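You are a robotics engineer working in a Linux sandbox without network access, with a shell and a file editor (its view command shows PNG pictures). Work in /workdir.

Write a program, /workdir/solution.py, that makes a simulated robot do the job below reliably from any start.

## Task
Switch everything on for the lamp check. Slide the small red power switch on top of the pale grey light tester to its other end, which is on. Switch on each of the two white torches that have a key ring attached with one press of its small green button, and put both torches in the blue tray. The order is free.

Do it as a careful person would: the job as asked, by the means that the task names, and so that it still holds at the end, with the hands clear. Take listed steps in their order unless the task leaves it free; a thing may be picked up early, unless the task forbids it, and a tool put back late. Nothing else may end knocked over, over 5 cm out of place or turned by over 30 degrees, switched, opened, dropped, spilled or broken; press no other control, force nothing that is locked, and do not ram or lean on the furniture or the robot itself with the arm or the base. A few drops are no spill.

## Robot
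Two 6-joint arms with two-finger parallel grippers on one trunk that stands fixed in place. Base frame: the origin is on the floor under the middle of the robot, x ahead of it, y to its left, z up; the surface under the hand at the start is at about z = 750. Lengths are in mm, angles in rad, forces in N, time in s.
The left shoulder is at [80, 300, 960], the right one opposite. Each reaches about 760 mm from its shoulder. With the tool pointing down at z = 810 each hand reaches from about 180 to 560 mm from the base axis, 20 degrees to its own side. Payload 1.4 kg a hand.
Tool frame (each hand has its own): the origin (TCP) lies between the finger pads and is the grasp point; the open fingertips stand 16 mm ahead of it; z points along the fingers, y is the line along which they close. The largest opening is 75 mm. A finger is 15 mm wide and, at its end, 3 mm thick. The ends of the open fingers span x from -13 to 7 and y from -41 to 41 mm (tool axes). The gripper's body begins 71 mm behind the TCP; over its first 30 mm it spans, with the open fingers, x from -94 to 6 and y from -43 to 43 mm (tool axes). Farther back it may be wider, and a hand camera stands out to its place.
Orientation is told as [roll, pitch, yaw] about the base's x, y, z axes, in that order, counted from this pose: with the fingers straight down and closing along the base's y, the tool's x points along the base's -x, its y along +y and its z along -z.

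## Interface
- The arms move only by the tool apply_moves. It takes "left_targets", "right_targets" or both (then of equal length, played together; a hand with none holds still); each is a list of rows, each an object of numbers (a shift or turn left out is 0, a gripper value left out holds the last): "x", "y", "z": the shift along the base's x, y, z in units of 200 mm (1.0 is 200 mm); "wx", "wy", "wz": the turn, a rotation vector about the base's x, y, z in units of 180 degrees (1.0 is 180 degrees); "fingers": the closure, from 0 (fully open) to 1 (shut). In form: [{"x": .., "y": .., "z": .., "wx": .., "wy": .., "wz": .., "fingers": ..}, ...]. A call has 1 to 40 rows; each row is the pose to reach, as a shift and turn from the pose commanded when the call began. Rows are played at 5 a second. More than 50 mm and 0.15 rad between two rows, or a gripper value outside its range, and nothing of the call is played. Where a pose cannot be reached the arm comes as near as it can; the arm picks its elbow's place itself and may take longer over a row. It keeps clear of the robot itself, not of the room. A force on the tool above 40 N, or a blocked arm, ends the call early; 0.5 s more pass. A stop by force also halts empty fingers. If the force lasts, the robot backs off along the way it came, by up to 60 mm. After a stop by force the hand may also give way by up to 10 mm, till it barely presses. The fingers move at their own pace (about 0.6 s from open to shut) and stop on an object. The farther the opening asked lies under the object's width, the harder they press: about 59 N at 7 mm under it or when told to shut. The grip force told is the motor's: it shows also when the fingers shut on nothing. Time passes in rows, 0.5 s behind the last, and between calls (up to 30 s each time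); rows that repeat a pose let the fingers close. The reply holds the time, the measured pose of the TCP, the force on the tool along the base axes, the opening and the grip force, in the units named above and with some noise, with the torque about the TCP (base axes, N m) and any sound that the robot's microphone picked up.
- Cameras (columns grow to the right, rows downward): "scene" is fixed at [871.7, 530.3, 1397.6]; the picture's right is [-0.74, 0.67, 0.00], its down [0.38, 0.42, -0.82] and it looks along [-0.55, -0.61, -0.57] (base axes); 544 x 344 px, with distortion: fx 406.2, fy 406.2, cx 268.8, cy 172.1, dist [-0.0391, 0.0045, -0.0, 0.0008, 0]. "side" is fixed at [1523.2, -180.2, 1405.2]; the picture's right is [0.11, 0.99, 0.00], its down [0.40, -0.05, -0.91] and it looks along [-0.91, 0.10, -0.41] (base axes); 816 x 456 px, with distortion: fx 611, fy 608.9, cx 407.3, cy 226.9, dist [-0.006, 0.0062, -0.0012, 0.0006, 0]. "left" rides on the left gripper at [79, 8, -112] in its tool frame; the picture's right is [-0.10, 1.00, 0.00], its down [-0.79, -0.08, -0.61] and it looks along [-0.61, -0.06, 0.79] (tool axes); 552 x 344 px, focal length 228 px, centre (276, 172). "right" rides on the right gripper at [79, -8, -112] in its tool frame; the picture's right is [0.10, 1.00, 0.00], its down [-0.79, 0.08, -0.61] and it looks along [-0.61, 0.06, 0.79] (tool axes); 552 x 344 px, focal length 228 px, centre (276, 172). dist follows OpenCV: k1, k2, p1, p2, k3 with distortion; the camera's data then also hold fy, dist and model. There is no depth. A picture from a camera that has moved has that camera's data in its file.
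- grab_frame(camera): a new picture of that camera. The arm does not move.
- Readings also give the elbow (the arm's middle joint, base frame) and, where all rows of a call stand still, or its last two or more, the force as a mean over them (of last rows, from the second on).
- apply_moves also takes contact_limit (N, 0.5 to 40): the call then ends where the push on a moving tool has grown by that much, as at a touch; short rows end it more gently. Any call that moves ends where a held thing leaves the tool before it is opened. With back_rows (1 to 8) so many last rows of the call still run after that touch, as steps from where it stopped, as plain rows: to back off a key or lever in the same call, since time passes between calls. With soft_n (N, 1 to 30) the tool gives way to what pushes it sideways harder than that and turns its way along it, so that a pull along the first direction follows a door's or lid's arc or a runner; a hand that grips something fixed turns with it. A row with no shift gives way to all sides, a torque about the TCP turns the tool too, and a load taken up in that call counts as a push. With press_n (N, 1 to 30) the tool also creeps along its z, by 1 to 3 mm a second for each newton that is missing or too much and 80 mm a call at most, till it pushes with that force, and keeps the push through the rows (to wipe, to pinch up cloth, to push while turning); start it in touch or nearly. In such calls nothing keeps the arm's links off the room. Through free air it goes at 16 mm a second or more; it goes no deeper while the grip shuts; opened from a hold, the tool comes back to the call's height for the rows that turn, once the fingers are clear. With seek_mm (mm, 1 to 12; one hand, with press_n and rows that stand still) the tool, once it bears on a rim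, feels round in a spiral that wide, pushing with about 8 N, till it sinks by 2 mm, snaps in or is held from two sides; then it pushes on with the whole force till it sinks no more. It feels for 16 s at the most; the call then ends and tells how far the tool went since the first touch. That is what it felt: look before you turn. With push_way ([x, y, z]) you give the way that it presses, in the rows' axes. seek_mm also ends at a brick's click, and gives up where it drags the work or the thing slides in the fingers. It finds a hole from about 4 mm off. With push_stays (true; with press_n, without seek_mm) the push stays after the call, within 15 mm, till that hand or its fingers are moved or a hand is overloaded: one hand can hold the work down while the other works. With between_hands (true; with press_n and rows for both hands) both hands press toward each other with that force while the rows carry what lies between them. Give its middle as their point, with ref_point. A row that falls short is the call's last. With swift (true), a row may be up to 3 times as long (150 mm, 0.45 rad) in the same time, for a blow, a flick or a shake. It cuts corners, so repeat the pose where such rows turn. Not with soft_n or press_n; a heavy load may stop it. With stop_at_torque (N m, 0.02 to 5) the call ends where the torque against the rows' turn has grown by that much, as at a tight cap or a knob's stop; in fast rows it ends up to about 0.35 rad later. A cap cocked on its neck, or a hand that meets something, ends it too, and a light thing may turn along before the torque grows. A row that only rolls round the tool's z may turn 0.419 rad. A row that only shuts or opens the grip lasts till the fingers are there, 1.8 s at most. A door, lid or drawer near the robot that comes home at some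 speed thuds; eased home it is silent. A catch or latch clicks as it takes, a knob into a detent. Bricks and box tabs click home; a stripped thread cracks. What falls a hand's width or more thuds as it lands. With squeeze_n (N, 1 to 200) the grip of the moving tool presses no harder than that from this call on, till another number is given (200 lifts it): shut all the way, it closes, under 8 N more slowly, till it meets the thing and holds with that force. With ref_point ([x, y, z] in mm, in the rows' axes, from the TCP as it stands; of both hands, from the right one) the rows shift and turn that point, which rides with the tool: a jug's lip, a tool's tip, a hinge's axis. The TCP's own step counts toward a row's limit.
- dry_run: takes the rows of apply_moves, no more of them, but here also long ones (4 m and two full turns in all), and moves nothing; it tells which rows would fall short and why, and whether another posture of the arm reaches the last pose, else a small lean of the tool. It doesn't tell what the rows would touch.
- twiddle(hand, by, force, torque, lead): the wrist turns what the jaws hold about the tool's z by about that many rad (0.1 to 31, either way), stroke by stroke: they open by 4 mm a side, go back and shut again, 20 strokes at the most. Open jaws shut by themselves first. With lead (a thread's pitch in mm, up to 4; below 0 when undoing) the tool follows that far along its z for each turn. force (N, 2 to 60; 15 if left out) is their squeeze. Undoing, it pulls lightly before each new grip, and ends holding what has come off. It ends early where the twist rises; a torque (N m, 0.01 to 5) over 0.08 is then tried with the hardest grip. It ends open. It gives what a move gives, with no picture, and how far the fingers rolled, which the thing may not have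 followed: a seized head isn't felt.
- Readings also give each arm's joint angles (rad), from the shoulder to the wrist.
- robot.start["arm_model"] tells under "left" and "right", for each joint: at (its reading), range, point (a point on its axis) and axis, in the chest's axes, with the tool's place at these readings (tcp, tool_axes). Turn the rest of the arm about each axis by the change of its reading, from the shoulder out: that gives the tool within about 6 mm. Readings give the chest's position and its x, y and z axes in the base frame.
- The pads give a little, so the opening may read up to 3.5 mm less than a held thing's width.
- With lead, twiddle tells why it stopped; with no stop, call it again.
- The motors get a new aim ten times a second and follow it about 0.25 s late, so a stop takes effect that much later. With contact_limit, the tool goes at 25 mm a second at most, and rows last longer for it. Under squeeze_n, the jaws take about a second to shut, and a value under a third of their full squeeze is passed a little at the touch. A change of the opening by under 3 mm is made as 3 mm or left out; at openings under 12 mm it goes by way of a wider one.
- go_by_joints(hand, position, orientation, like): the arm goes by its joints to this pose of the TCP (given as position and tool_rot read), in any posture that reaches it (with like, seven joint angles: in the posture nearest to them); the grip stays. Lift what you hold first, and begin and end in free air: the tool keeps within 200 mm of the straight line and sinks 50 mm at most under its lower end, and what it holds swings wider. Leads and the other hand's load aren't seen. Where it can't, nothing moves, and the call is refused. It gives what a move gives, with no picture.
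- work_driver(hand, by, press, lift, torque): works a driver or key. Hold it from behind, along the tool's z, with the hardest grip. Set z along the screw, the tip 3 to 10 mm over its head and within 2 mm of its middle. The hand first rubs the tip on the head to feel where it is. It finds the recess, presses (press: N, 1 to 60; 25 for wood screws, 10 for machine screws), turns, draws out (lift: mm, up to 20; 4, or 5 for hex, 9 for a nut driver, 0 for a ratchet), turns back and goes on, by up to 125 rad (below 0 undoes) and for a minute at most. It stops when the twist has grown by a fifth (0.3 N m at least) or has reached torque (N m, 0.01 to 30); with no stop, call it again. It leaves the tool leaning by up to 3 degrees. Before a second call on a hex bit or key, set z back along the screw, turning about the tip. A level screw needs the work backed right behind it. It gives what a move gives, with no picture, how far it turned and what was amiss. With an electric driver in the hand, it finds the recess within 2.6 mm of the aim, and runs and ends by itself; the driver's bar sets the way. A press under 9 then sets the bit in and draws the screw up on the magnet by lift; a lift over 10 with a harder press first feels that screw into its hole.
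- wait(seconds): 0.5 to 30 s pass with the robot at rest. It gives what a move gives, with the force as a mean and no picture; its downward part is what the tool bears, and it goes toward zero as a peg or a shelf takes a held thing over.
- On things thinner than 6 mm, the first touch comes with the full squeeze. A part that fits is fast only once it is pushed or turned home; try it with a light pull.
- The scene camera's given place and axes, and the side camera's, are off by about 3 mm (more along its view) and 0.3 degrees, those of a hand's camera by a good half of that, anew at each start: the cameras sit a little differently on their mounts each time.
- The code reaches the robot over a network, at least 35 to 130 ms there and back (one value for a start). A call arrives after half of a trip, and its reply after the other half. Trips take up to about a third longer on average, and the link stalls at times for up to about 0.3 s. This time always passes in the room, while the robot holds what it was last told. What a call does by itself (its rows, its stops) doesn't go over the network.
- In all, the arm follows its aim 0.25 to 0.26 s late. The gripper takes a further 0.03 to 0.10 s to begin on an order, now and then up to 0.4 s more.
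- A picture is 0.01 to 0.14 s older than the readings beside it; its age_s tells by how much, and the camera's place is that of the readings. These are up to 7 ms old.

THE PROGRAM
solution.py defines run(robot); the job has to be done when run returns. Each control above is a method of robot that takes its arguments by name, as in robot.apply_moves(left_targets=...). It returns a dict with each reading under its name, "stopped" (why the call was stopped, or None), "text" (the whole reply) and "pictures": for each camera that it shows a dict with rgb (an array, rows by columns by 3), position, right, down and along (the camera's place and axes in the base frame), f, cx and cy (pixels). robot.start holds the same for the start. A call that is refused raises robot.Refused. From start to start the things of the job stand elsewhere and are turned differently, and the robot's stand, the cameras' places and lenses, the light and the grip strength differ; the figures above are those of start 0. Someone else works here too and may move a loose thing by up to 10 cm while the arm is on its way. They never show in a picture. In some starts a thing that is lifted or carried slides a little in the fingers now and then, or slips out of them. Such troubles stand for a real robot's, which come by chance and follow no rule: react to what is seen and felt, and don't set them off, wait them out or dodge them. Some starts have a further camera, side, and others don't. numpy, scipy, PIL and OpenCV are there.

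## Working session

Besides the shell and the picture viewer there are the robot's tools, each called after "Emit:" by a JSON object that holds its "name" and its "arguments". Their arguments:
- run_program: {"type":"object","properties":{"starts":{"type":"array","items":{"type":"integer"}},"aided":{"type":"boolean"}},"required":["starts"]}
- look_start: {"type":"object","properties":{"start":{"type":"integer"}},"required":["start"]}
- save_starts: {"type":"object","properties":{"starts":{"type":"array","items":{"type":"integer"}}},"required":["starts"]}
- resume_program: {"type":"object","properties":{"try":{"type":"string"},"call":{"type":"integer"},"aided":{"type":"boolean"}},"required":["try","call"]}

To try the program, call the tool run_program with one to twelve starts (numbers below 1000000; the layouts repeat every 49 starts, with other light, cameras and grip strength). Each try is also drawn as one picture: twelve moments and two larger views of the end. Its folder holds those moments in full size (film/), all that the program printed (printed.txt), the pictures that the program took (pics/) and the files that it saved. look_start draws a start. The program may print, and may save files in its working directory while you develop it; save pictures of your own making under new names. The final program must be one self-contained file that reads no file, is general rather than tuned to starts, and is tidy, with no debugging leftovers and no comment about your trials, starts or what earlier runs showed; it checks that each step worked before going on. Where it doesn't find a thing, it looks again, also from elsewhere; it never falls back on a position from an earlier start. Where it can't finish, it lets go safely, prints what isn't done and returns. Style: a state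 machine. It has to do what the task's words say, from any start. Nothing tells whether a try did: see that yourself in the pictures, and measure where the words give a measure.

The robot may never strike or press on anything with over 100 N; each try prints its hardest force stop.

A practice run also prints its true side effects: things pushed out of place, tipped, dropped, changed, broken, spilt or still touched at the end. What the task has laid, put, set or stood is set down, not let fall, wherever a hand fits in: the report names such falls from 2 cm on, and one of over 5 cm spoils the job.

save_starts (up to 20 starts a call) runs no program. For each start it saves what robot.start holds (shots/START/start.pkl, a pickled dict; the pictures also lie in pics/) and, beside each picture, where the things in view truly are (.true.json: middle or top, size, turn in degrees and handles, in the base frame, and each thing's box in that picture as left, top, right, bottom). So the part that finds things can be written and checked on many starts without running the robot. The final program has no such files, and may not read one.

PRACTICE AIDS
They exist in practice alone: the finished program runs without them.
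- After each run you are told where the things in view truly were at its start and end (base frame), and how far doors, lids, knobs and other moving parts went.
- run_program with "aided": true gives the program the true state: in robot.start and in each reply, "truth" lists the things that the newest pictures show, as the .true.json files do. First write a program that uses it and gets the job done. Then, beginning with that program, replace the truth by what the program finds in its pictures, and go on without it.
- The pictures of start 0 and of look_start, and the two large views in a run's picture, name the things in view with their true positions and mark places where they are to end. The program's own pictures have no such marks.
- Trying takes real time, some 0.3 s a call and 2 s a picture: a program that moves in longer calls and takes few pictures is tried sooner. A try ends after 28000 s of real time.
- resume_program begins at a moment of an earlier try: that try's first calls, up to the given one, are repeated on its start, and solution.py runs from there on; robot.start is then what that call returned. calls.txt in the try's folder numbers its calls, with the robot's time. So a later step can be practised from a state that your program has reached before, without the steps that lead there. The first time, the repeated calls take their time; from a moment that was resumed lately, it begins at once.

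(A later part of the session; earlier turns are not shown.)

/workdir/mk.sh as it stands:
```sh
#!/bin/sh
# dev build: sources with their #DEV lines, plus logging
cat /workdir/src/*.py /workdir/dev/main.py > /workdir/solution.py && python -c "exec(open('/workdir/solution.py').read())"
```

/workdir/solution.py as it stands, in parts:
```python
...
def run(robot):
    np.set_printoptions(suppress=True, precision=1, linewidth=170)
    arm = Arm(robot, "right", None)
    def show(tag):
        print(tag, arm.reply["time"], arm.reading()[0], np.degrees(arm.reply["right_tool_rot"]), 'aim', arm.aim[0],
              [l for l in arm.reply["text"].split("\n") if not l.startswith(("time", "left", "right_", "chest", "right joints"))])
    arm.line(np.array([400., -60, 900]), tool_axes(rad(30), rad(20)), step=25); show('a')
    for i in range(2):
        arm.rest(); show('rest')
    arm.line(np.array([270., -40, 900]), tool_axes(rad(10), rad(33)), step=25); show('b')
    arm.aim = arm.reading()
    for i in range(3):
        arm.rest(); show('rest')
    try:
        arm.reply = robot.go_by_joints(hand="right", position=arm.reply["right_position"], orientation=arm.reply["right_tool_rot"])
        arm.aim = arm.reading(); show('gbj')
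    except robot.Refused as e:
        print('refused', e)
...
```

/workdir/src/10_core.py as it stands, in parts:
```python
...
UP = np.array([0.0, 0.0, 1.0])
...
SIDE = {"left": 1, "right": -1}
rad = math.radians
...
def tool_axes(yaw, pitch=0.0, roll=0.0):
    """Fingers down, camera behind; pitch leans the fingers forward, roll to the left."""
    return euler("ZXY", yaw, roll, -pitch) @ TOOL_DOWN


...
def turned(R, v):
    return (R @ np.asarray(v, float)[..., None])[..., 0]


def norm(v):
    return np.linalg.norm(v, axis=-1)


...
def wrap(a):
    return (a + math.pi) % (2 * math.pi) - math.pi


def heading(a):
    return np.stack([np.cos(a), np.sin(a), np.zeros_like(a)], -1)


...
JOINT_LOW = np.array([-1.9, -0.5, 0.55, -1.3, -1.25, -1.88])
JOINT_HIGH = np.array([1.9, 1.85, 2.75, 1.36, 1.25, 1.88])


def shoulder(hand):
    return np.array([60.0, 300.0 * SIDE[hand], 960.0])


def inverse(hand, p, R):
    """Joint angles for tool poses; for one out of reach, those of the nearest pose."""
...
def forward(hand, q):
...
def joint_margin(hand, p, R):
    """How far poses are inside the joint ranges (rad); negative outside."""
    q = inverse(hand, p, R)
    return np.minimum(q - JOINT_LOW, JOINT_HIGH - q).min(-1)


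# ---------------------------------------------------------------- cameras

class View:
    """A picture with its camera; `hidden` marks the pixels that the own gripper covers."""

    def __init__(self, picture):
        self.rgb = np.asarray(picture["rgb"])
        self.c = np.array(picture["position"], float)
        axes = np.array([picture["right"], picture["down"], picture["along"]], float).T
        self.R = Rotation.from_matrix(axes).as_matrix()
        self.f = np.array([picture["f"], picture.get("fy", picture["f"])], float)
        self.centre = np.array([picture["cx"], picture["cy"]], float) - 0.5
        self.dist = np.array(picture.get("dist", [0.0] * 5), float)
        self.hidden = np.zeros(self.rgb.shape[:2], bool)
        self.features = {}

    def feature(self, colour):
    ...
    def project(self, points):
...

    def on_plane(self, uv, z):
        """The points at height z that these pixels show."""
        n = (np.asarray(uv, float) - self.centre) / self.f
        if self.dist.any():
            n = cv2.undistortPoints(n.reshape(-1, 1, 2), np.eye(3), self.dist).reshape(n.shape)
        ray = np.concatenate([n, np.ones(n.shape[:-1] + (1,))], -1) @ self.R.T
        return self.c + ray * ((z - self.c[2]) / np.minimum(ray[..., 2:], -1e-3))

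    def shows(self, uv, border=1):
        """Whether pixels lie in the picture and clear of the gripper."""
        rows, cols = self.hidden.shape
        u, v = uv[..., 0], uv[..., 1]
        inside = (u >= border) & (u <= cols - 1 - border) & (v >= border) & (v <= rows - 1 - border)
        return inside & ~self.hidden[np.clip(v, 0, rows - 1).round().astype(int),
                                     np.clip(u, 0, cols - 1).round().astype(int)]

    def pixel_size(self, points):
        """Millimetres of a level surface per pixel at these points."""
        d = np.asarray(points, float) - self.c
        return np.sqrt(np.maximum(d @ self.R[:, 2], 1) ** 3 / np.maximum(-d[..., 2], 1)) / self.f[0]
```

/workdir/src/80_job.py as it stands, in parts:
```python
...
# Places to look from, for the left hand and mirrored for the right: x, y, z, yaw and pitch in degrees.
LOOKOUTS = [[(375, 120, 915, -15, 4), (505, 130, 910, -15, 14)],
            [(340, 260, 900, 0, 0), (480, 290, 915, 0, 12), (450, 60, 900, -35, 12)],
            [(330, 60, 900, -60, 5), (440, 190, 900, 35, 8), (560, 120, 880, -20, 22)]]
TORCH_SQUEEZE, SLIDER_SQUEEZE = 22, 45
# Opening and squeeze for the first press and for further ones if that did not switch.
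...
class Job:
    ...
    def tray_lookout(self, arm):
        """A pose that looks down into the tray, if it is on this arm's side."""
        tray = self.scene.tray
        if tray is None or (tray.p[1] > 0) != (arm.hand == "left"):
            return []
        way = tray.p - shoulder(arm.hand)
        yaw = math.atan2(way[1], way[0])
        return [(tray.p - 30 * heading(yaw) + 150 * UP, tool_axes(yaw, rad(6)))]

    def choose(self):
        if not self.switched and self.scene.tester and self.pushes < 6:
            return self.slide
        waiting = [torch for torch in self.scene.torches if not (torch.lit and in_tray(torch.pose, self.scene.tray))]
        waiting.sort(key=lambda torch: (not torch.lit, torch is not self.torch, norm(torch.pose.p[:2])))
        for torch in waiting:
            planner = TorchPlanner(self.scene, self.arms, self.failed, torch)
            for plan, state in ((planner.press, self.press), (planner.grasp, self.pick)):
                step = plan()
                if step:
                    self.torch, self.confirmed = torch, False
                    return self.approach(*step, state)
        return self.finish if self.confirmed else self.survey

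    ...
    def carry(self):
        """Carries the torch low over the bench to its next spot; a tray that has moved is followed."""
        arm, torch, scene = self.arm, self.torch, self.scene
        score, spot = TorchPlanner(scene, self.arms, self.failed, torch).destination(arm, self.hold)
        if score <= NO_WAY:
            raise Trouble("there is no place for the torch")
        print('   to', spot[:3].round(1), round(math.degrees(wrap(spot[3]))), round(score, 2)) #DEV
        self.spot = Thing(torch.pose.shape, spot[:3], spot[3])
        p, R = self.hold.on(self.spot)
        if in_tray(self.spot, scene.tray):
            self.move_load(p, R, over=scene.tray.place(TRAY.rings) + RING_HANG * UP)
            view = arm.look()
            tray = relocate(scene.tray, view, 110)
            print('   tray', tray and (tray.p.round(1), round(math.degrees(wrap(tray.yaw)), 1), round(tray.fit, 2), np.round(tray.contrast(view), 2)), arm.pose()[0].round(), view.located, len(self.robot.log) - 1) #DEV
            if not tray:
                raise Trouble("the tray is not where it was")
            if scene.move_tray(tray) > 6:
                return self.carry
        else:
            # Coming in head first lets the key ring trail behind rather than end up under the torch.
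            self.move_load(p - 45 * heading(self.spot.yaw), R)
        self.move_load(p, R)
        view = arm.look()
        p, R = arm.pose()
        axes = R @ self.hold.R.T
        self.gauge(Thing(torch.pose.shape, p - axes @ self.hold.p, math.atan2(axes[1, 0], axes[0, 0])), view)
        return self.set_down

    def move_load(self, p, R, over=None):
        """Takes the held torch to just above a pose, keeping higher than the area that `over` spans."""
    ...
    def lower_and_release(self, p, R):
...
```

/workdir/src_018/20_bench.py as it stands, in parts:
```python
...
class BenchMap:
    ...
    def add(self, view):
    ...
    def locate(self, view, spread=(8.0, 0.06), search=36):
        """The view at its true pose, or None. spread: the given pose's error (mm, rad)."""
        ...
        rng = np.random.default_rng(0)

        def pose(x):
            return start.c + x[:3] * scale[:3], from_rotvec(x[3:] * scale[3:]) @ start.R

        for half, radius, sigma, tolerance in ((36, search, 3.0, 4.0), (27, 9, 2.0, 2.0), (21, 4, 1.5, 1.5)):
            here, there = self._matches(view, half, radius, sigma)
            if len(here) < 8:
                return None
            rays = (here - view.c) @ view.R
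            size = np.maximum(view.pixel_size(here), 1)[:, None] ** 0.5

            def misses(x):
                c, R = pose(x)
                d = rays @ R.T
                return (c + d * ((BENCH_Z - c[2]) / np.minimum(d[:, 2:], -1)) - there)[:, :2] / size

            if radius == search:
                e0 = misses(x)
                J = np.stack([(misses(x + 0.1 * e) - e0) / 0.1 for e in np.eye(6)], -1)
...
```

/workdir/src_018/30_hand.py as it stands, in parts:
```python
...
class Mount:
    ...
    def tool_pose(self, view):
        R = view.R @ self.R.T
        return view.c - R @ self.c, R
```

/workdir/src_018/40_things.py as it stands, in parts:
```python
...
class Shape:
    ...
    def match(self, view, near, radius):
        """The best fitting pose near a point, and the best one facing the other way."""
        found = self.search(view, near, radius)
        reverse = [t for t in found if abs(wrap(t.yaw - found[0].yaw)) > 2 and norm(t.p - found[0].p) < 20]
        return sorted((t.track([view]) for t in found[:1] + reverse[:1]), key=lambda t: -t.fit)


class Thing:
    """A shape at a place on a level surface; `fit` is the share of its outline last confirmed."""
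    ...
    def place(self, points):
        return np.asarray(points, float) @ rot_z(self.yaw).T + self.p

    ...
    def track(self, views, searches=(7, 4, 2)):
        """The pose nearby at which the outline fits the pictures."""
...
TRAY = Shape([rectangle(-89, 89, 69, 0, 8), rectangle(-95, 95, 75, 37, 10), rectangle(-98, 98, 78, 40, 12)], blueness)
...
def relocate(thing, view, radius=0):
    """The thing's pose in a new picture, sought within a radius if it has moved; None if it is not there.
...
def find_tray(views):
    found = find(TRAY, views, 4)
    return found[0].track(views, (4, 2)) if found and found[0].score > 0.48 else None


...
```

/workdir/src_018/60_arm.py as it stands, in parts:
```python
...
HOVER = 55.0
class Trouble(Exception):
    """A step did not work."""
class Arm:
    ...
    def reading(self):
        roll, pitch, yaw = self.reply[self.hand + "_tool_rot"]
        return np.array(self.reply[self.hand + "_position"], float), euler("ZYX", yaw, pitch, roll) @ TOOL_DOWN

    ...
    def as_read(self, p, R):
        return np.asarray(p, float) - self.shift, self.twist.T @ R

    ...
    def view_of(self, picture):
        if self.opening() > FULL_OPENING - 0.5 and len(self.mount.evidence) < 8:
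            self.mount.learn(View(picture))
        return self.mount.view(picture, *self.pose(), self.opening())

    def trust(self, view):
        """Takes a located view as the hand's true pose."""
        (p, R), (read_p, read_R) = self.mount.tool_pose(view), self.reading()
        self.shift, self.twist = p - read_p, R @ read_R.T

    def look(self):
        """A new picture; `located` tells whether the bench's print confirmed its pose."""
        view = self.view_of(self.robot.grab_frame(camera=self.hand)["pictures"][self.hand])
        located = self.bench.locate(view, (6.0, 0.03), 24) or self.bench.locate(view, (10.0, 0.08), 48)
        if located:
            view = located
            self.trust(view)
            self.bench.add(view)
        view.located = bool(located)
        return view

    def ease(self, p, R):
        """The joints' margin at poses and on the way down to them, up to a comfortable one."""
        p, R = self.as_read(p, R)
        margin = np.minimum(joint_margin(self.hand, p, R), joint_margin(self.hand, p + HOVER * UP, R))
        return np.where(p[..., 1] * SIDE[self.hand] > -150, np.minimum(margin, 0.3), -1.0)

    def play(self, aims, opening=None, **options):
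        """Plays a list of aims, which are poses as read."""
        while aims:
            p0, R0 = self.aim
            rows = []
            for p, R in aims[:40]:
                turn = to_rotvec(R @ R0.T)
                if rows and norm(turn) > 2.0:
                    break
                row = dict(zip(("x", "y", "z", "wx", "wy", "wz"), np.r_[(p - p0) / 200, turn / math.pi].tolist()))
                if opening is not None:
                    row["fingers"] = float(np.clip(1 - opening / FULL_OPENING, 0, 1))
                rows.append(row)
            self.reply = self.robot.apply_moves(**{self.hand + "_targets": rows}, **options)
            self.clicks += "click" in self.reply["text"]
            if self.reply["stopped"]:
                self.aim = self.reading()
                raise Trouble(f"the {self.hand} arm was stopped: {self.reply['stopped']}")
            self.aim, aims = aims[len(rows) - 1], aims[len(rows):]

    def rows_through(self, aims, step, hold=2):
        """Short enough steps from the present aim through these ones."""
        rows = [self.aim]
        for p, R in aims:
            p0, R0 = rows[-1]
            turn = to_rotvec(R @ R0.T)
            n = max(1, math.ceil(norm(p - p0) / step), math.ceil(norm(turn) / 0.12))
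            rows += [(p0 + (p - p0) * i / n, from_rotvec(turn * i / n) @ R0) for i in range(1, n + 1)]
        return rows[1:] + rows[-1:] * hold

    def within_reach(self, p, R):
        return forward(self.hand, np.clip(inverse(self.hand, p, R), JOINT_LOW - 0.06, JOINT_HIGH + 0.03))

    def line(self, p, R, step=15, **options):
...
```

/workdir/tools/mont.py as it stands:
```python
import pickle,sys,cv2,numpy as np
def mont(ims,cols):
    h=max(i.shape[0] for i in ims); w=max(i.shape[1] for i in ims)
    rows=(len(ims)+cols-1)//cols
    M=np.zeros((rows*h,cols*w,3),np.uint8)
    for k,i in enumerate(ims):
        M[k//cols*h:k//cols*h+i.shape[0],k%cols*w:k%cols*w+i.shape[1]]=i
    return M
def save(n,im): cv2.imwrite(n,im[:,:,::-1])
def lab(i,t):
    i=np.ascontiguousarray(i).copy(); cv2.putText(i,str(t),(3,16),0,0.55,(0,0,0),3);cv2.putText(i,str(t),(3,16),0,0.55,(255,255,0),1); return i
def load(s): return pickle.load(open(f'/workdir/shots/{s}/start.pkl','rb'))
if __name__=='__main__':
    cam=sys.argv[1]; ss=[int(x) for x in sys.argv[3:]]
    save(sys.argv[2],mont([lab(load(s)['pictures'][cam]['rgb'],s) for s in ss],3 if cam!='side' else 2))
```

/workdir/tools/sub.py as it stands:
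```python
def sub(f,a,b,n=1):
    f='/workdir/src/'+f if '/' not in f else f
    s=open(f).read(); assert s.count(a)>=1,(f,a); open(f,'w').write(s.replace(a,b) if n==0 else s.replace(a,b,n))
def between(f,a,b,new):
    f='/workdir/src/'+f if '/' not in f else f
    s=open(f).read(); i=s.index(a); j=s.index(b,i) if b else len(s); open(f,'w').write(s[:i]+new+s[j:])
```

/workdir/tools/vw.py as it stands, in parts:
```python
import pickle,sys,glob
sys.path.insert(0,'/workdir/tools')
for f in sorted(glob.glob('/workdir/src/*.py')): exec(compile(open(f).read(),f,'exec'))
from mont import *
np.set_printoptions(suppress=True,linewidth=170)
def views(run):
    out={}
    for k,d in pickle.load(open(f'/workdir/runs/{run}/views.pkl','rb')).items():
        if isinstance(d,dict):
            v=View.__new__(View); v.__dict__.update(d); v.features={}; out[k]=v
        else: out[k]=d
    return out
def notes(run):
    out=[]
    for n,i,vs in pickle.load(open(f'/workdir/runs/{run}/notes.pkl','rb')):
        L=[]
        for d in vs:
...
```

```bash
cd /workdir && sed -i 's/arm.line(np.array(\[270., -40, 900\]), tool_axes(rad(10), rad(33)), step=25)/arm.line(np.array([400., -40, 815]), tool_axes(rad(10), rad(33)), step=25); arm.line(np.array([250., -40, 815]), tool_axes(rad(10), rad(33)), step=25)/' solution.py && grep -n "250., -40" solution.py
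```

```text
1021:    arm.line(np.array([400., -40, 815]), tool_axes(rad(10), rad(33)), step=25); arm.line(np.array([250., -40, 815]), tool_axes(rad(10), rad(33)), step=25); show('b')
```

Emit:
{"name": "run_program", "arguments": {"starts": [28]}}

```text
start 28: the program ran to its end; ended at 23 s after 20 calls; force stops 0; side effects: none; picture: runs/022_start28/film.png
truly, at the start (base frame, mm): tester power slider middle [547.0, 171.0, 817.0], slid to 0.0 (shut 0.0, open 10.0); torch middle [389.0, -4.0, 762.0], turned -103.0 degrees; blue parts tray middle [493.0, -180.0, 770.0], turned 168.0 degrees; torch middle [515.0, 30.0, 762.0], turned 88.0 degrees; light tester middle [490.0, 200.0, 781.0], turned -90.0 degrees; press lever middle [639.0, 462.0, 1002.0], turned to -0.0 degrees (shut 0.0, open 100.0); press ram middle [690.0, 420.0, 910.0], slid to -0.0 (shut 0.0, open 52.0); mating upper half middle [670.0, 88.0, 757.0], turned 41.0 degrees; screw jar middle [560.0, 610.0, 780.0], turned 90.0 degrees; torch middle [640.0, 570.0, 762.0], turned 159.0 degrees; light module middle [681.0, -70.0, 755.0], turned -96.0 degrees; hair tie middle [767.0, -412.0, 811.0], turned 90.0 degrees; steel parts dish middle [400.0, 670.0, 767.0], turned 90.0 degrees; light module middle [720.0, -109.0, 755.0], turned -80.0 degrees; tuck box lid middle [770.0, -420.0, 804.0], turned to -0.0 degrees (shut 0.0, open 150.0); lower shell middle [685.0, 49.0, 757.0], turned 71.0 degrees
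truly, at the end (base frame, mm): tester power slider middle [547.0, 171.0, 817.0], slid to 0.0 (shut 0.0, open 10.0); torch button middle [378.0, -8.0, 764.0], slid to -0.0 (shut 0.0, open 1.0); torch middle [389.0, -4.0, 762.0], turned -103.0 degrees; blue parts tray middle [493.0, -180.0, 770.0], turned 168.0 degrees; torch middle [515.0, 30.0, 762.0], turned 88.0 degrees; light tester middle [490.0, 200.0, 781.0], turned -90.0 degrees; press lever middle [639.0, 462.0, 1002.0], turned to -0.0 degrees (shut 0.0, open 100.0); press ram middle [690.0, 420.0, 910.0], slid to -0.0 (shut 0.0, open 52.0); light module middle [681.0, -70.0, 755.0], turned -96.0 degrees; light module middle [684.0, -11.0, 757.0], turned -131.0 degrees; mating upper half middle [670.0, 88.0, 757.0], turned 41.0 degrees; lower shell middle [685.0, 49.0, 757.0], turned 71.0 degrees; light module middle [716.0, -27.0, 757.0], turned -106.0 degrees; light module middle [723.0, -55.0, 757.0], turned 59.0 degrees; light module middle [720.0, -109.0, 755.0], turned -80.0 degrees; screw jar middle [560.0, 610.0, 780.0], turned 90.0 degrees
truly, parts that move: tester power slider slides from 0 (shut) to 10 (open) mm: 0 at the start, 0 to 0 on the way, 0 at the end; press lever turns from 0 (shut) to 100 (open) degrees: -0 at the start, -0 to -0 on the way, -0 at the end; press ram slides from 0 (shut) to 52 (open) mm: -0 at the start, -0 to -0 on the way, -0 at the end; tuck box lid turns from 0 (shut) to 150 (open) degrees: -0 at the start, -0 to -0 on the way, -0 at the end; torch button slides from 0 (shut) to 1 (open) mm: -0 at the start, -0 to -0 on the way, -0 at the end
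a 3.0 [397.1 -62.1 901.5] [  0.5 -19.7  29.8] aim [400. -60. 900.] []
rest 3.9 [397.  -62.1 901.7] [  0.5 -19.7  29.8] aim [397.1 -62.1 901.5] []
rest 4.9 [397.  -62.1 901.6] [  0.5 -19.7  29.8] aim [397.  -62.1 901.7] []
b 8.2 [306.6 -39.5 812.5] [ -0.2 -32.5  10.4] aim [250. -40. 815.] ["right hand out of reach, approached as far as the arm can: row 5 (row 5: the arm would meet the robot's body; short by 13.0 mm and 0.0 rad)"]
rest 9.1 [306.5 -39.5 812.5] [ -0.2 -32.4  10.4] aim [306.6 -39.5 812.5] []
rest 10.1 [306.5 -39.5 812.5] [ -0.2 -32.4  10.4] aim [306.5 -39.5 812.5] []
rest 11.1 [306.4 -39.5 812.5] [ -0.2 -32.4  10.4] aim [306.5 -39.5 812.5] []
gbj 11.8 [306.6 -39.8 812.3] [ -0.2 -32.4  10.4] aim [306.6 -39.8 812.3] []
rest 12.8 [306.6 -39.8 812.3] [ -0.2 -32.4  10.4] aim [306.6 -39.8 812.3] []
rest 13.7 [306.6 -39.8 812.3] [ -0.2 -32.4  10.4] aim [306.6 -39.8 812.3] []
rest 14.7 [306.5 -39.8 812.3] [ -0.2 -32.4  10.4] aim [306.6 -39.8 812.3] []
c 16.4 [364.7 -39.9 815.5] [  0.  -33.   10.1] aim [366.5 -39.8 812.3] []
rest 17.4 [364.3 -39.5 815.9] [ -0.1 -33.   10.2] aim [364.7 -39.9 815.5] []
rest 18.4 [364.  -39.3 815.9] [ -0.1 -33.   10.2] aim [364.3 -39.5 815.9] []
rest 19.3 [363.9 -39.2 815.8] [ -0.1 -33.   10.2] aim [364.  -39.3 815.9] []
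gbj 20.1 [363.9 -39.2 815.8] [ -0.1 -33.   10.2] aim [363.9 -39.2 815.8] []
rest 21.0 [363.9 -39.2 815.8] [ -0.1 -33.   10.2] aim [363.9 -39.2 815.8] []
rest 22.0 [363.9 -39.2 815.8] [ -0.1 -33.   10.2] aim [363.9 -39.2 815.8] []
rest 22.9 [363.9 -39.2 815.8] [ -0.1 -33.   10.2] aim [363.9 -39.2 815.8] []
```

```bash
cd /workdir && python - <<'EOF'
exec(open('/workdir/tools/vw.py').read())
D=pickle.load(open('v/offs.pkl','rb'))
rows=[]
for r in D:
    q=inverse(r['hand'],r['p'],r['R'])
    rows.append((norm(r['s']),norm(r['t']),r['run'],r['i'],r['hand'],r['ok'],r['p'].round(),q.round(2),r['s'].round(),r['t'].round(1)))
rows.sort(key=lambda x:-x[0])
seen={}
for x in rows[:400]:
    seen[x[2]]=seen.get(x[2],0)+1
    if seen[x[2]]<=2 and x[0]>19: print(round(x[0]),round(x[1],1),*x[2:])
L=pickle.load(open('runs/019_start28/log.pkl','rb'))
print(L[1][2].keys())
HC=np.array([[54, 0, -181], [-93, -61, -69], [-93, 61, -69], [7, -61, -56], [7, 61, -56]])
R=tool_axes(rad(10.4),rad(32.5)); print(306.6+(R[0]@HC.T))
for h in SIDE:
  for x,y,z,yaw,pitch in sum(LOOKOUTS,[])+[(500,130,895,-15,20),(480,290,900,0,18),(450,60,890,-35,18),(545,120,870,-20,28)]:
    s=SIDE[h]; p=np.array([x,y*s,z],float); R=tool_axes(rad(yaw*s),rad(pitch))
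    if h=='left': print((x,y,z,yaw,pitch),inverse(h,p,R).round(2),joint_margin(h,p,R).round(2))
EOF
```

```text
96 6.1 019_start49006 280 right True [ 409. -355.  918.] [-0.14  0.22  1.82  0.8   0.01 -0.15] [66. 70. -7.] [2.7 5.5 0.2]
95 5.8 019_start49006 278 right True [ 275. -320.  903.] [-0.08 -0.1   2.21  0.93  0.01 -0.08] [67. 68. -3.] [ 2.4  5.3 -0.3]
72 12.5 018_start6 214 right True [ 553. -132.  919.] [ 0.33  1.05  0.49  1.3  -0.02  0.02] [ 40.  47. -38.] [-2.9 12.1 -0.2]
72 11.7 018_start6 11 right True [ 552. -122.  922.] [ 0.35  1.04  0.49  1.3  -0.02  0.02] [ 41.  47. -35.] [-2.8 11.4 -0.3]
23 7.9 019_start343002 66 left True [415.  -7. 794.] [-0.67  0.73  1.6   0.42 -0.22  0.38] [-12. -14.  14.] [-5.6 -4.6  3.2]
22 8.1 019_start343002 56 left True [426. -23. 775.] [-0.68  0.82  1.53  0.38 -0.23  0.37] [-12. -12.  15.] [-5.7 -4.5  3.5]
19 6.8 018_start19 41 right True [359. -24. 840.] [ 0.87  0.66  1.52  0.94 -0.06 -1.1 ] [  2. -19.  -2.] [-1.6  2.6 -6.1]
dict_keys(['stopped', 'text', 'time', 'left_position', 'left_tool_rot', 'left_ft_force', 'left_mean force', 'left_ft_torque', 'left_width', 'left_finger_force', 'left_joint angles', 'left_elbow', 'right_position', 'right_tool_rot', 'right_ft_force', 'right_mean force', 'right_ft_torque', 'right_width', 'right_finger_force', 'right_joint angles', 'right_elbow', "left joints allow a turn about the tool's z of", 'chest position', 'chest axes'])
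[166.15153424 358.29388693 336.27055121 282.21045381 260.18711809]
(375, 120, 915, -15, 4) [-0.5   0.47  1.49  1.11  0.02 -0.24] 0.25
(505, 130, 910, -15, 14) [-0.36  0.8   0.98  1.13  0.02 -0.1 ] 0.23
(340, 260, 900, 0, 0) [-0.12  0.25  1.86  1.03  0.   -0.12] 0.33
(480, 290, 915, 0, 12) [-0.02  0.57  1.34  1.03  0.   -0.02] 0.33
(450, 60, 900, -35, 12) [-0.55  0.74  1.11  1.08 -0.01  0.06] 0.28
(330, 60, 900, -60, 5) [-0.75  0.46  1.57  1.03 -0.03  0.3 ] 0.33
(440, 190, 900, 35, 8) [-0.24  0.53  1.45  1.07  0.11 -0.85] 0.29
(560, 120, 880, -20, 22) [-0.35  0.92  0.9   0.94 -0.    0.  ] 0.35
(500, 130, 895, -15, 20) [-0.37  0.66  1.29  0.85  0.04 -0.1 ] 0.51
(480, 290, 900, 0, 18) [-0.02  0.48  1.54  0.81  0.01 -0.02] 0.55
(450, 60, 890, -35, 18) [-0.55  0.63  1.34  0.86 -0.02  0.06] 0.5
(545, 120, 870, -20, 28) [-0.36  0.73  1.29  0.63  0.   -0.01] 0.73
```

```bash
cd /workdir && cp -r src src_019 && python - <<'EOF'
import sys; sys.path.insert(0,'tools')
from sub import *
sub('10_core.py','''JOINT_HIGH = np.array([1.9, 1.85, 2.75, 1.36, 1.25, 1.88])
''','''JOINT_HIGH = np.array([1.9, 1.85, 2.75, 1.36, 1.25, 1.88])
TRUNK_FRONT = 180.0
HAND_CORNERS = np.array([[54.0, 0, -181], [-93, -61, -69], [-93, 61, -69], [7, -61, -56], [7, 61, -56]])
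''')
sub('10_core.py','''    return np.minimum(q - JOINT_LOW, JOINT_HIGH - q).min(-1)
''','''    return np.minimum(q - JOINT_LOW, JOINT_HIGH - q).min(-1)


def trunk_room(p, R):
    """How far the whole hand stays in front of the robot's trunk."""
    return p[..., 0] + (R[..., 0, :] @ HAND_CORNERS.T).min(-1) - TRUNK_FRONT
''')
between('60_arm.py','    def look(self):','    def play(self','''    def look(self):
        """A new picture; `located` tells whether the bench's print confirmed its pose."""
        view = self.view_of(self.robot.grab_frame(camera=self.hand)["pictures"][self.hand])
        for spread, search in (((6.0, 0.03), 24), ((10.0, 0.08), 48)):
            located = self.bench.locate(view, spread, search)
            # The print repeats, so a match far from where the joints put the hand is a false one.
            if located and norm(self.mount.tool_pose(located)[0] - self.reading()[0]) < 38:
                self.trust(located)
                self.bench.add(located)
                return located
        return view

    def ease(self, p, R):
        """The margin of joints and trunk at poses and on the way down to them, up to a comfortable one."""
        p, R = self.as_read(p, R)
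        margins = [joint_margin(self.hand, p, R), joint_margin(self.hand, p + HOVER * UP, R),
                   (trunk_room(p, R) - 20) / 100]
        return np.where(p[..., 1] * SIDE[self.hand] > -150, np.minimum(np.min(margins, 0), 0.3), -1.0)

''')
sub('60_arm.py','''            if self.reply["stopped"]:
                self.aim = self.reading()
                raise Trouble(f"the {self.hand} arm was stopped: {self.reply['stopped']}")
            self.aim, aims = aims[len(rows) - 1], aims[len(rows):]
''','''            if self.reply["stopped"]:
                self.aim = self.reading()
                raise Trouble(f"the {self.hand} arm was stopped: {self.reply['stopped']}")
            if "out of reach" in self.reply["text"]:
                self.stay()
                raise Trouble(f"the {self.hand} arm fell short of a pose")
            self.aim, aims = aims[len(rows) - 1], aims[len(rows):]

    def stay(self):
        """Commands the present pose outright, so that the aim is known again."""
        self.aim = self.reading()
        position, orientation, like = (self.reply[f"{self.hand}_{name}"]
                                       for name in ("position", "tool_rot", "joint angles"))
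        self.reply = self.robot.go_by_joints(hand=self.hand, position=position, orientation=orientation, like=like)
''')
sub('60_arm.py','''    def within_reach(self, p, R):
        return forward(''','''    def within_reach(self, p, R):
        p = p - np.minimum(trunk_room(p, R), 0)[..., None] * heading(0.0)
        return forward(''')
sub('10_core.py','''        self.features = {}
''','''        self.features, self.located = {}, False
''')
sub('10_core.py','''    """A picture with its camera; `hidden` marks the pixels that the own gripper covers."""''',
'''    """A picture with its camera.

    `hidden` marks the pixels that the own gripper covers; `located` tells whether the bench's print confirmed the pose.
    """''')
sub('60_arm.py','''        """A new picture; `located` tells whether the bench's print confirmed its pose."""''','''        """A new picture, which also corrects the hand's pose if the bench's print confirms it."""''')
sub('20_bench.py','''            return None
        return view
''','''            return None
        view.located = True
        return view
''')
between('10_core.py','    def on_plane','    def shows','')
between('80_job.py','LOOKOUTS = ','TORCH_SQUEEZE','''LOOKOUTS = [[(375, 120, 910, -15, 7), (500, 130, 900, -15, 18)],
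            [(340, 260, 900, 0, 0), (480, 290, 910, 0, 14), (450, 60, 895, -35, 15)],
            [(330, 60, 900, -60, 5), (440, 190, 900, 35, 10), (550, 120, 875, -20, 25)]]
''')
between('80_job.py','''        yaw = math.atan2(way[1], way[0])
        return [(tray.p''','    def choose','''        R = tool_axes(math.atan2(way[1], way[0]), np.radians([6, 14, 22, 30, 38]))
        p = tray.p - turned(R, [-14, 0, 152])
        best = np.argmax(np.minimum(joint_margin(arm.hand, p, R), 0.3))
        return [(p[best], R[best])]

''')
EOF
grep -n "on_plane" -r src tools | head; python - <<'EOF'
exec(open('/workdir/tools/vw.py').read())
for x,y in [(400,-200),(493,-180),(560,-130),(600,-100),(480,-330),(380,-100),(330,-280)]:
    tp=np.array([x,y,750.]); way=tp-shoulder('right')
    R = tool_axes(math.atan2(way[1], way[0]), np.radians([6, 14, 22, 30, 38]))
    p = tp - turned(R, [-14, 0, 152]); m=joint_margin('right', p, R); b=np.argmax(np.minimum(m,0.3))
    print(x,y,m.round(2),b,p[b].round(),trunk_room(p,R)[b].round())
EOF
```

```text
400 -200 [0.41 0.61 0.44 0.24 0.02] 0 [ 371. -208.  900.] 122.0
493 -180 [0.22 0.51 0.77 0.59 0.34] 1 [ 444. -193.  894.] 172.0
560 -130 [-0.09  0.29  0.64  0.91  0.67] 2 [ 494. -153.  886.] 202.0
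600 -100 [-0.07 -0.06  0.5   0.86  0.9 ] 2 [ 534. -124.  886.] 244.0
480 -330 [0.29 0.55 0.68 0.48 0.24] 1 [ 430. -326.  894.] 154.0
380 -100 [0.38 0.6  0.52 0.32 0.09] 0 [ 355. -116.  900.] 113.0
330 -280 [ 0.46  0.29  0.07 -0.17 -0.47] 0 [ 300. -282.  900.] 48.0
```

```bash
cd /workdir && cut -c1-200 runs/019_start26/dbg.txt | grep -n -A14 -B6 "tray None" | head -60; cut -c1-200 runs/019_start49006/dbg.txt | grep -n -A10 -B8 "tray None" | head -60
```

```text
49-   sight [370.6   6.9 750. ] 120.2 fit 0.84 contrast 0.5 ring 1.0 slot 0.29 glow 1.25 True 83
50-   miss [-2.   2.4 -1.3] [-0.3  0.2 -0. ]
51-   gripped 31.0 17.3
52-   gauge [0.4 1.7 0. ] -1.5 0.91 True 85
53-[135] carry
54-   to [ 508.9 -153.8  754. ] -7 0.95
55:   tray None [ 486. -155.  868.] True 88
56-Trouble: the tray is not where it was
57-[143] recover
58-   lowered [2.3 1.8 2. ] 31.0
59-[167] survey
60-      cand [506.  48. 750.] 57 0.71 1.0 True
61-      cand [374.  13. 750.] 118 0.69 1.0 True
62-    [(array([488.8, 299.3, 750. ]), -0.5), (array([ 415.5, -218.9,  750. ]), -98.2), (array([506.1,  48.5, 750. ]), 57.2), (array([374. ,  13.2, 750. ]), 117.8)] [False, True]
63-[192] choose
64-   plan pick right [-0.  0. 10.] ease 0.3
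65-   sight [373.5  14.2 750. ] 119.0 fit 0.97 contrast 0.65 ring 1.0 slot 0.39 glow 1.2 True 120
66-[204] pick
67-   sight [373.5  14.  750. ] 118.5 fit 0.98 contrast 0.63 ring 0.93 slot 0.31 glow 3.36 True 125
68-   sight [373.4  14.1 750. ] 118.6 fit 0.85 contrast 0.52 ring 0.85 slot 0.25 glow 1.48 True 132
69-   miss [ 0.2  0.1 -0.8] [-0.1  0.1 -0. ]
118-[335] pick
119-   sight [400.9  51.8 750. ] 131.5 fit 0.97 contrast 0.78 ring 0.78 slot 0.3 glow 2.48 True 209
120-   sight [400.9  51.8 750. ] 131.5 fit 0.97 contrast 0.61 ring 0.59 slot 0.26 glow 1.87 True 216
121-   miss [-2.  -0.1 -1.6] [ 0.1 -0.2 -0.2]
122-   gripped 30.9 19.8
123-   gauge [0. 0. 0.] 0.0 0.97 True 218
124-[351] carry
125-   to [ 590.5 -152.   754. ] -30 0.95
126:   tray None [ 564. -130.  875.] True 221
127-Trouble: the tray is not where it was
128-[359] recover
129-   lowered [3.2 1.2 7.4] 30.9
130-[383] survey
131-      cand [412.  44. 750.] 132 0.76 0.43 True
132-      cand [ 534. -116.  750.] 90 0.44 0.24 True
133-    [(array([539.6, 301.6, 750. ]), -1.9), (array([ 558.7, -134.3,  750. ]), -30.0), (array([411.8,  43.5, 750. ]), 131.7), (array([ 533.7, -116.4,  754. ]), 89.8)] [True, True]
134-[409] choose
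135-   plan pick right [180.   0.  -0.] ease 0.3
136-Trouble: the torch is not where it was
```

```bash
cd /workdir && nproc && python - <<'EOF'
import sys; sys.path.insert(0,'tools')
from sub import *
sub('40_things.py','''        return sorted((t.track([view]) for t in found[:1] + reverse[:1]), key=lambda t: -t.fit)
''','''        widest = 0.18 * self.radius / view.pixel_size(near)
        searches = [pixels for pixels in (24, 14) if pixels < 1.4 * widest] + [7, 4, 2]
        return sorted((t.track([view], searches) for t in found[:1] + reverse[:1]), key=lambda t: -t.fit)
''')
EOF
cat > tools/traytest.py <<'EOF'
exec(open('/workdir/tools/vw.py').read())
import re,io,contextlib as cl
from multiprocessing import Pool
cv2.setNumThreads(1)
def one(d):
    run=d.split('/')[-1]; N=notes(run); out=[]
    rng=np.random.default_rng(1)
    with cl.redirect_stdout(io.StringIO()):
        S=[(i,find_tray(vs)) for n,i,vs in N if n=='survey']
    idx=[int(l.split()[-1]) for l in open(d+'/dbg.txt') if l.startswith('   tray')]
    for n,i,vs in N:
        if n=='survey' or i not in idx: continue
        v=vs[0]; tr=[t for k,t in S if k>i and t][0]
        res=[]
        for k in range(5):
            a=rng.uniform(0,6.28); r=rng.uniform(20,100)
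            prior=Thing(TRAY,tr.p+r*heading(a),tr.yaw+rng.uniform(-.3,.3))
            t=relocate(prior,v,110)
            res.append(None if t is None else (round(float(norm(t.p-tr.p))),round(math.degrees(wrap(2*(t.yaw-tr.yaw))/2)),round(float(t.fit),2)))
        out.append((run,i,round(float(v.shows(v.project(tr.place(TRAY.coarse))).mean()),2),res))
    return out
if __name__=='__main__':
    with Pool(8) as P:
        for o in P.map(one,sorted(glob.glob(f'/workdir/runs/{sys.argv[1]}_start*'))):
            for x in o: print(*x)
EOF
time python tools/traytest.py 019
```

```text
2
019_start22 72 0.75 [(7, 1, 0.93), (7, 1, 0.93), (7, 1, 0.93), (7, 1, 0.93), (7, 1, 0.93)]
019_start22 149 0.53 [(7, 1, 0.71), (7, 1, 0.71), (7, 1, 0.71), (7, 1, 0.71), (7, 1, 0.71)]
019_start23 81 0.83 [(0, 0, 0.89), (0, 0, 0.89), (0, 0, 0.89), (0, 0, 0.89), (0, 0, 0.89)]
019_start23 161 0.73 [(1, 0, 0.84), (1, 0, 0.82), (1, 0, 0.82), (1, 0, 0.84), (1, 0, 0.82)]
019_start24 77 0.57 [(1, 0, 0.85), (1, 0, 0.85), (1, 0, 0.85), (1, 0, 0.85), (1, 0, 0.85)]
019_start24 171 0.74 [(1, 0, 1.0), (1, 0, 1.0), (1, 0, 1.0), (1, 0, 1.0), (1, 0, 1.0)]
019_start25 79 0.71 [(0, 0, 0.85), (0, 0, 0.85), (0, 0, 0.85), (0, 0, 0.85), (0, 0, 0.85)]
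019_start25 158 0.55 [(1, 0, 0.79), (1, 0, 0.79), (1, 0, 0.79), (1, 0, 0.79), (1, 0, 0.79)]
019_start26 88 0.47 [(0, 0, 0.75), (0, 0, 0.73), (0, 0, 0.77), (0, 0, 0.79), (0, 0, 0.75)]
019_start26 136 0.62 [(0, 0, 0.84), (1, 0, 0.83), (0, 0, 0.84), (1, 0, 0.83), (0, 0, 0.84)]
019_start26 183 0.59 [(0, 0, 0.81), (0, 0, 0.81), (0, 0, 0.81), (0, 0, 0.81), (0, 0, 0.81)]
019_start28 81 0.71 [(1, 0, 0.91), (1, 0, 0.91), (1, 0, 0.91), (1, 0, 0.91), (1, 0, 0.89)]
019_start29 81 0.54 [(0, 0, 0.71), (0, 0, 0.71), (0, 0, 0.71), (0, 0, 0.71), (1, 0, 0.71)]
019_start29 158 0.81 [(0, 0, 1.0), (0, 0, 1.0), (0, 0, 1.0), (0, 0, 1.0), (0, 0, 1.0)]
019_start343002 113 0.73 [(1, 0, 0.93), (1, 0, 0.93), (1, 0, 0.93), (1, 0, 0.93), (1, 0, 0.93)]
019_start343002 194 0.53 [(1, 0, 0.7), (1, 0, 0.71), (1, 0, 0.71), (1, 0, 0.71), (1, 0, 0.71)]
019_start49006 135 0.66 [(1, 0, 0.8), (1, 0, 0.8), (0, 0, 0.8), (1, 0, 0.8), (0, 0, 0.78)]
019_start49006 221 0.57 [None, None, None, None, None]
019_start4917 123 0.72 [(1, 0, 1.0), (1, 0, 1.0), (1, 0, 1.0), (1, 0, 1.0), (1, 0, 1.0)]
019_start4917 210 0.89 [(0, 0, 0.88), (0, 0, 0.88), (0, 0, 0.88), (0, 0, 0.88), (0, 0, 0.88)]
019_start735000 106 0.68 [(3, 0, 0.84), (3, 0, 0.84), (3, 0, 0.84), (3, 0, 0.82), (3, 0, 0.8)]
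019_start735000 183 0.7 [(0, 0, 0.94), (0, 0, 0.88), (0, 0, 0.92), (0, 0, 0.87), (0, 0, 0.87)]
019_start98009 78 0.69 [(0, 0, 0.85), (0, 0, 0.84), (0, 0, 0.85), (0, 0, 0.84), (0, 0, 0.85)]
019_start98009 153 0.57 [(8, 0, 0.54), (8, 0, 0.54), (7, 0, 0.54), (7, 0, 0.52), (8, 0, 0.54)]
real	0m25.205s
user	0m45.073s
sys	0m3.966s
```

```bash
cd /workdir && python - <<'EOF'
import sys; sys.path.insert(0,'tools')
from sub import *
sub('80_job.py','''                    self.move_load(p, R)
                    self.lower_and_release(p, R)
''','''                    self.move_load(p, R)
                    arm.look()
                    self.lower_and_release(p, R)
''')
EOF
./mk.sh && echo built
```

```text
built
```

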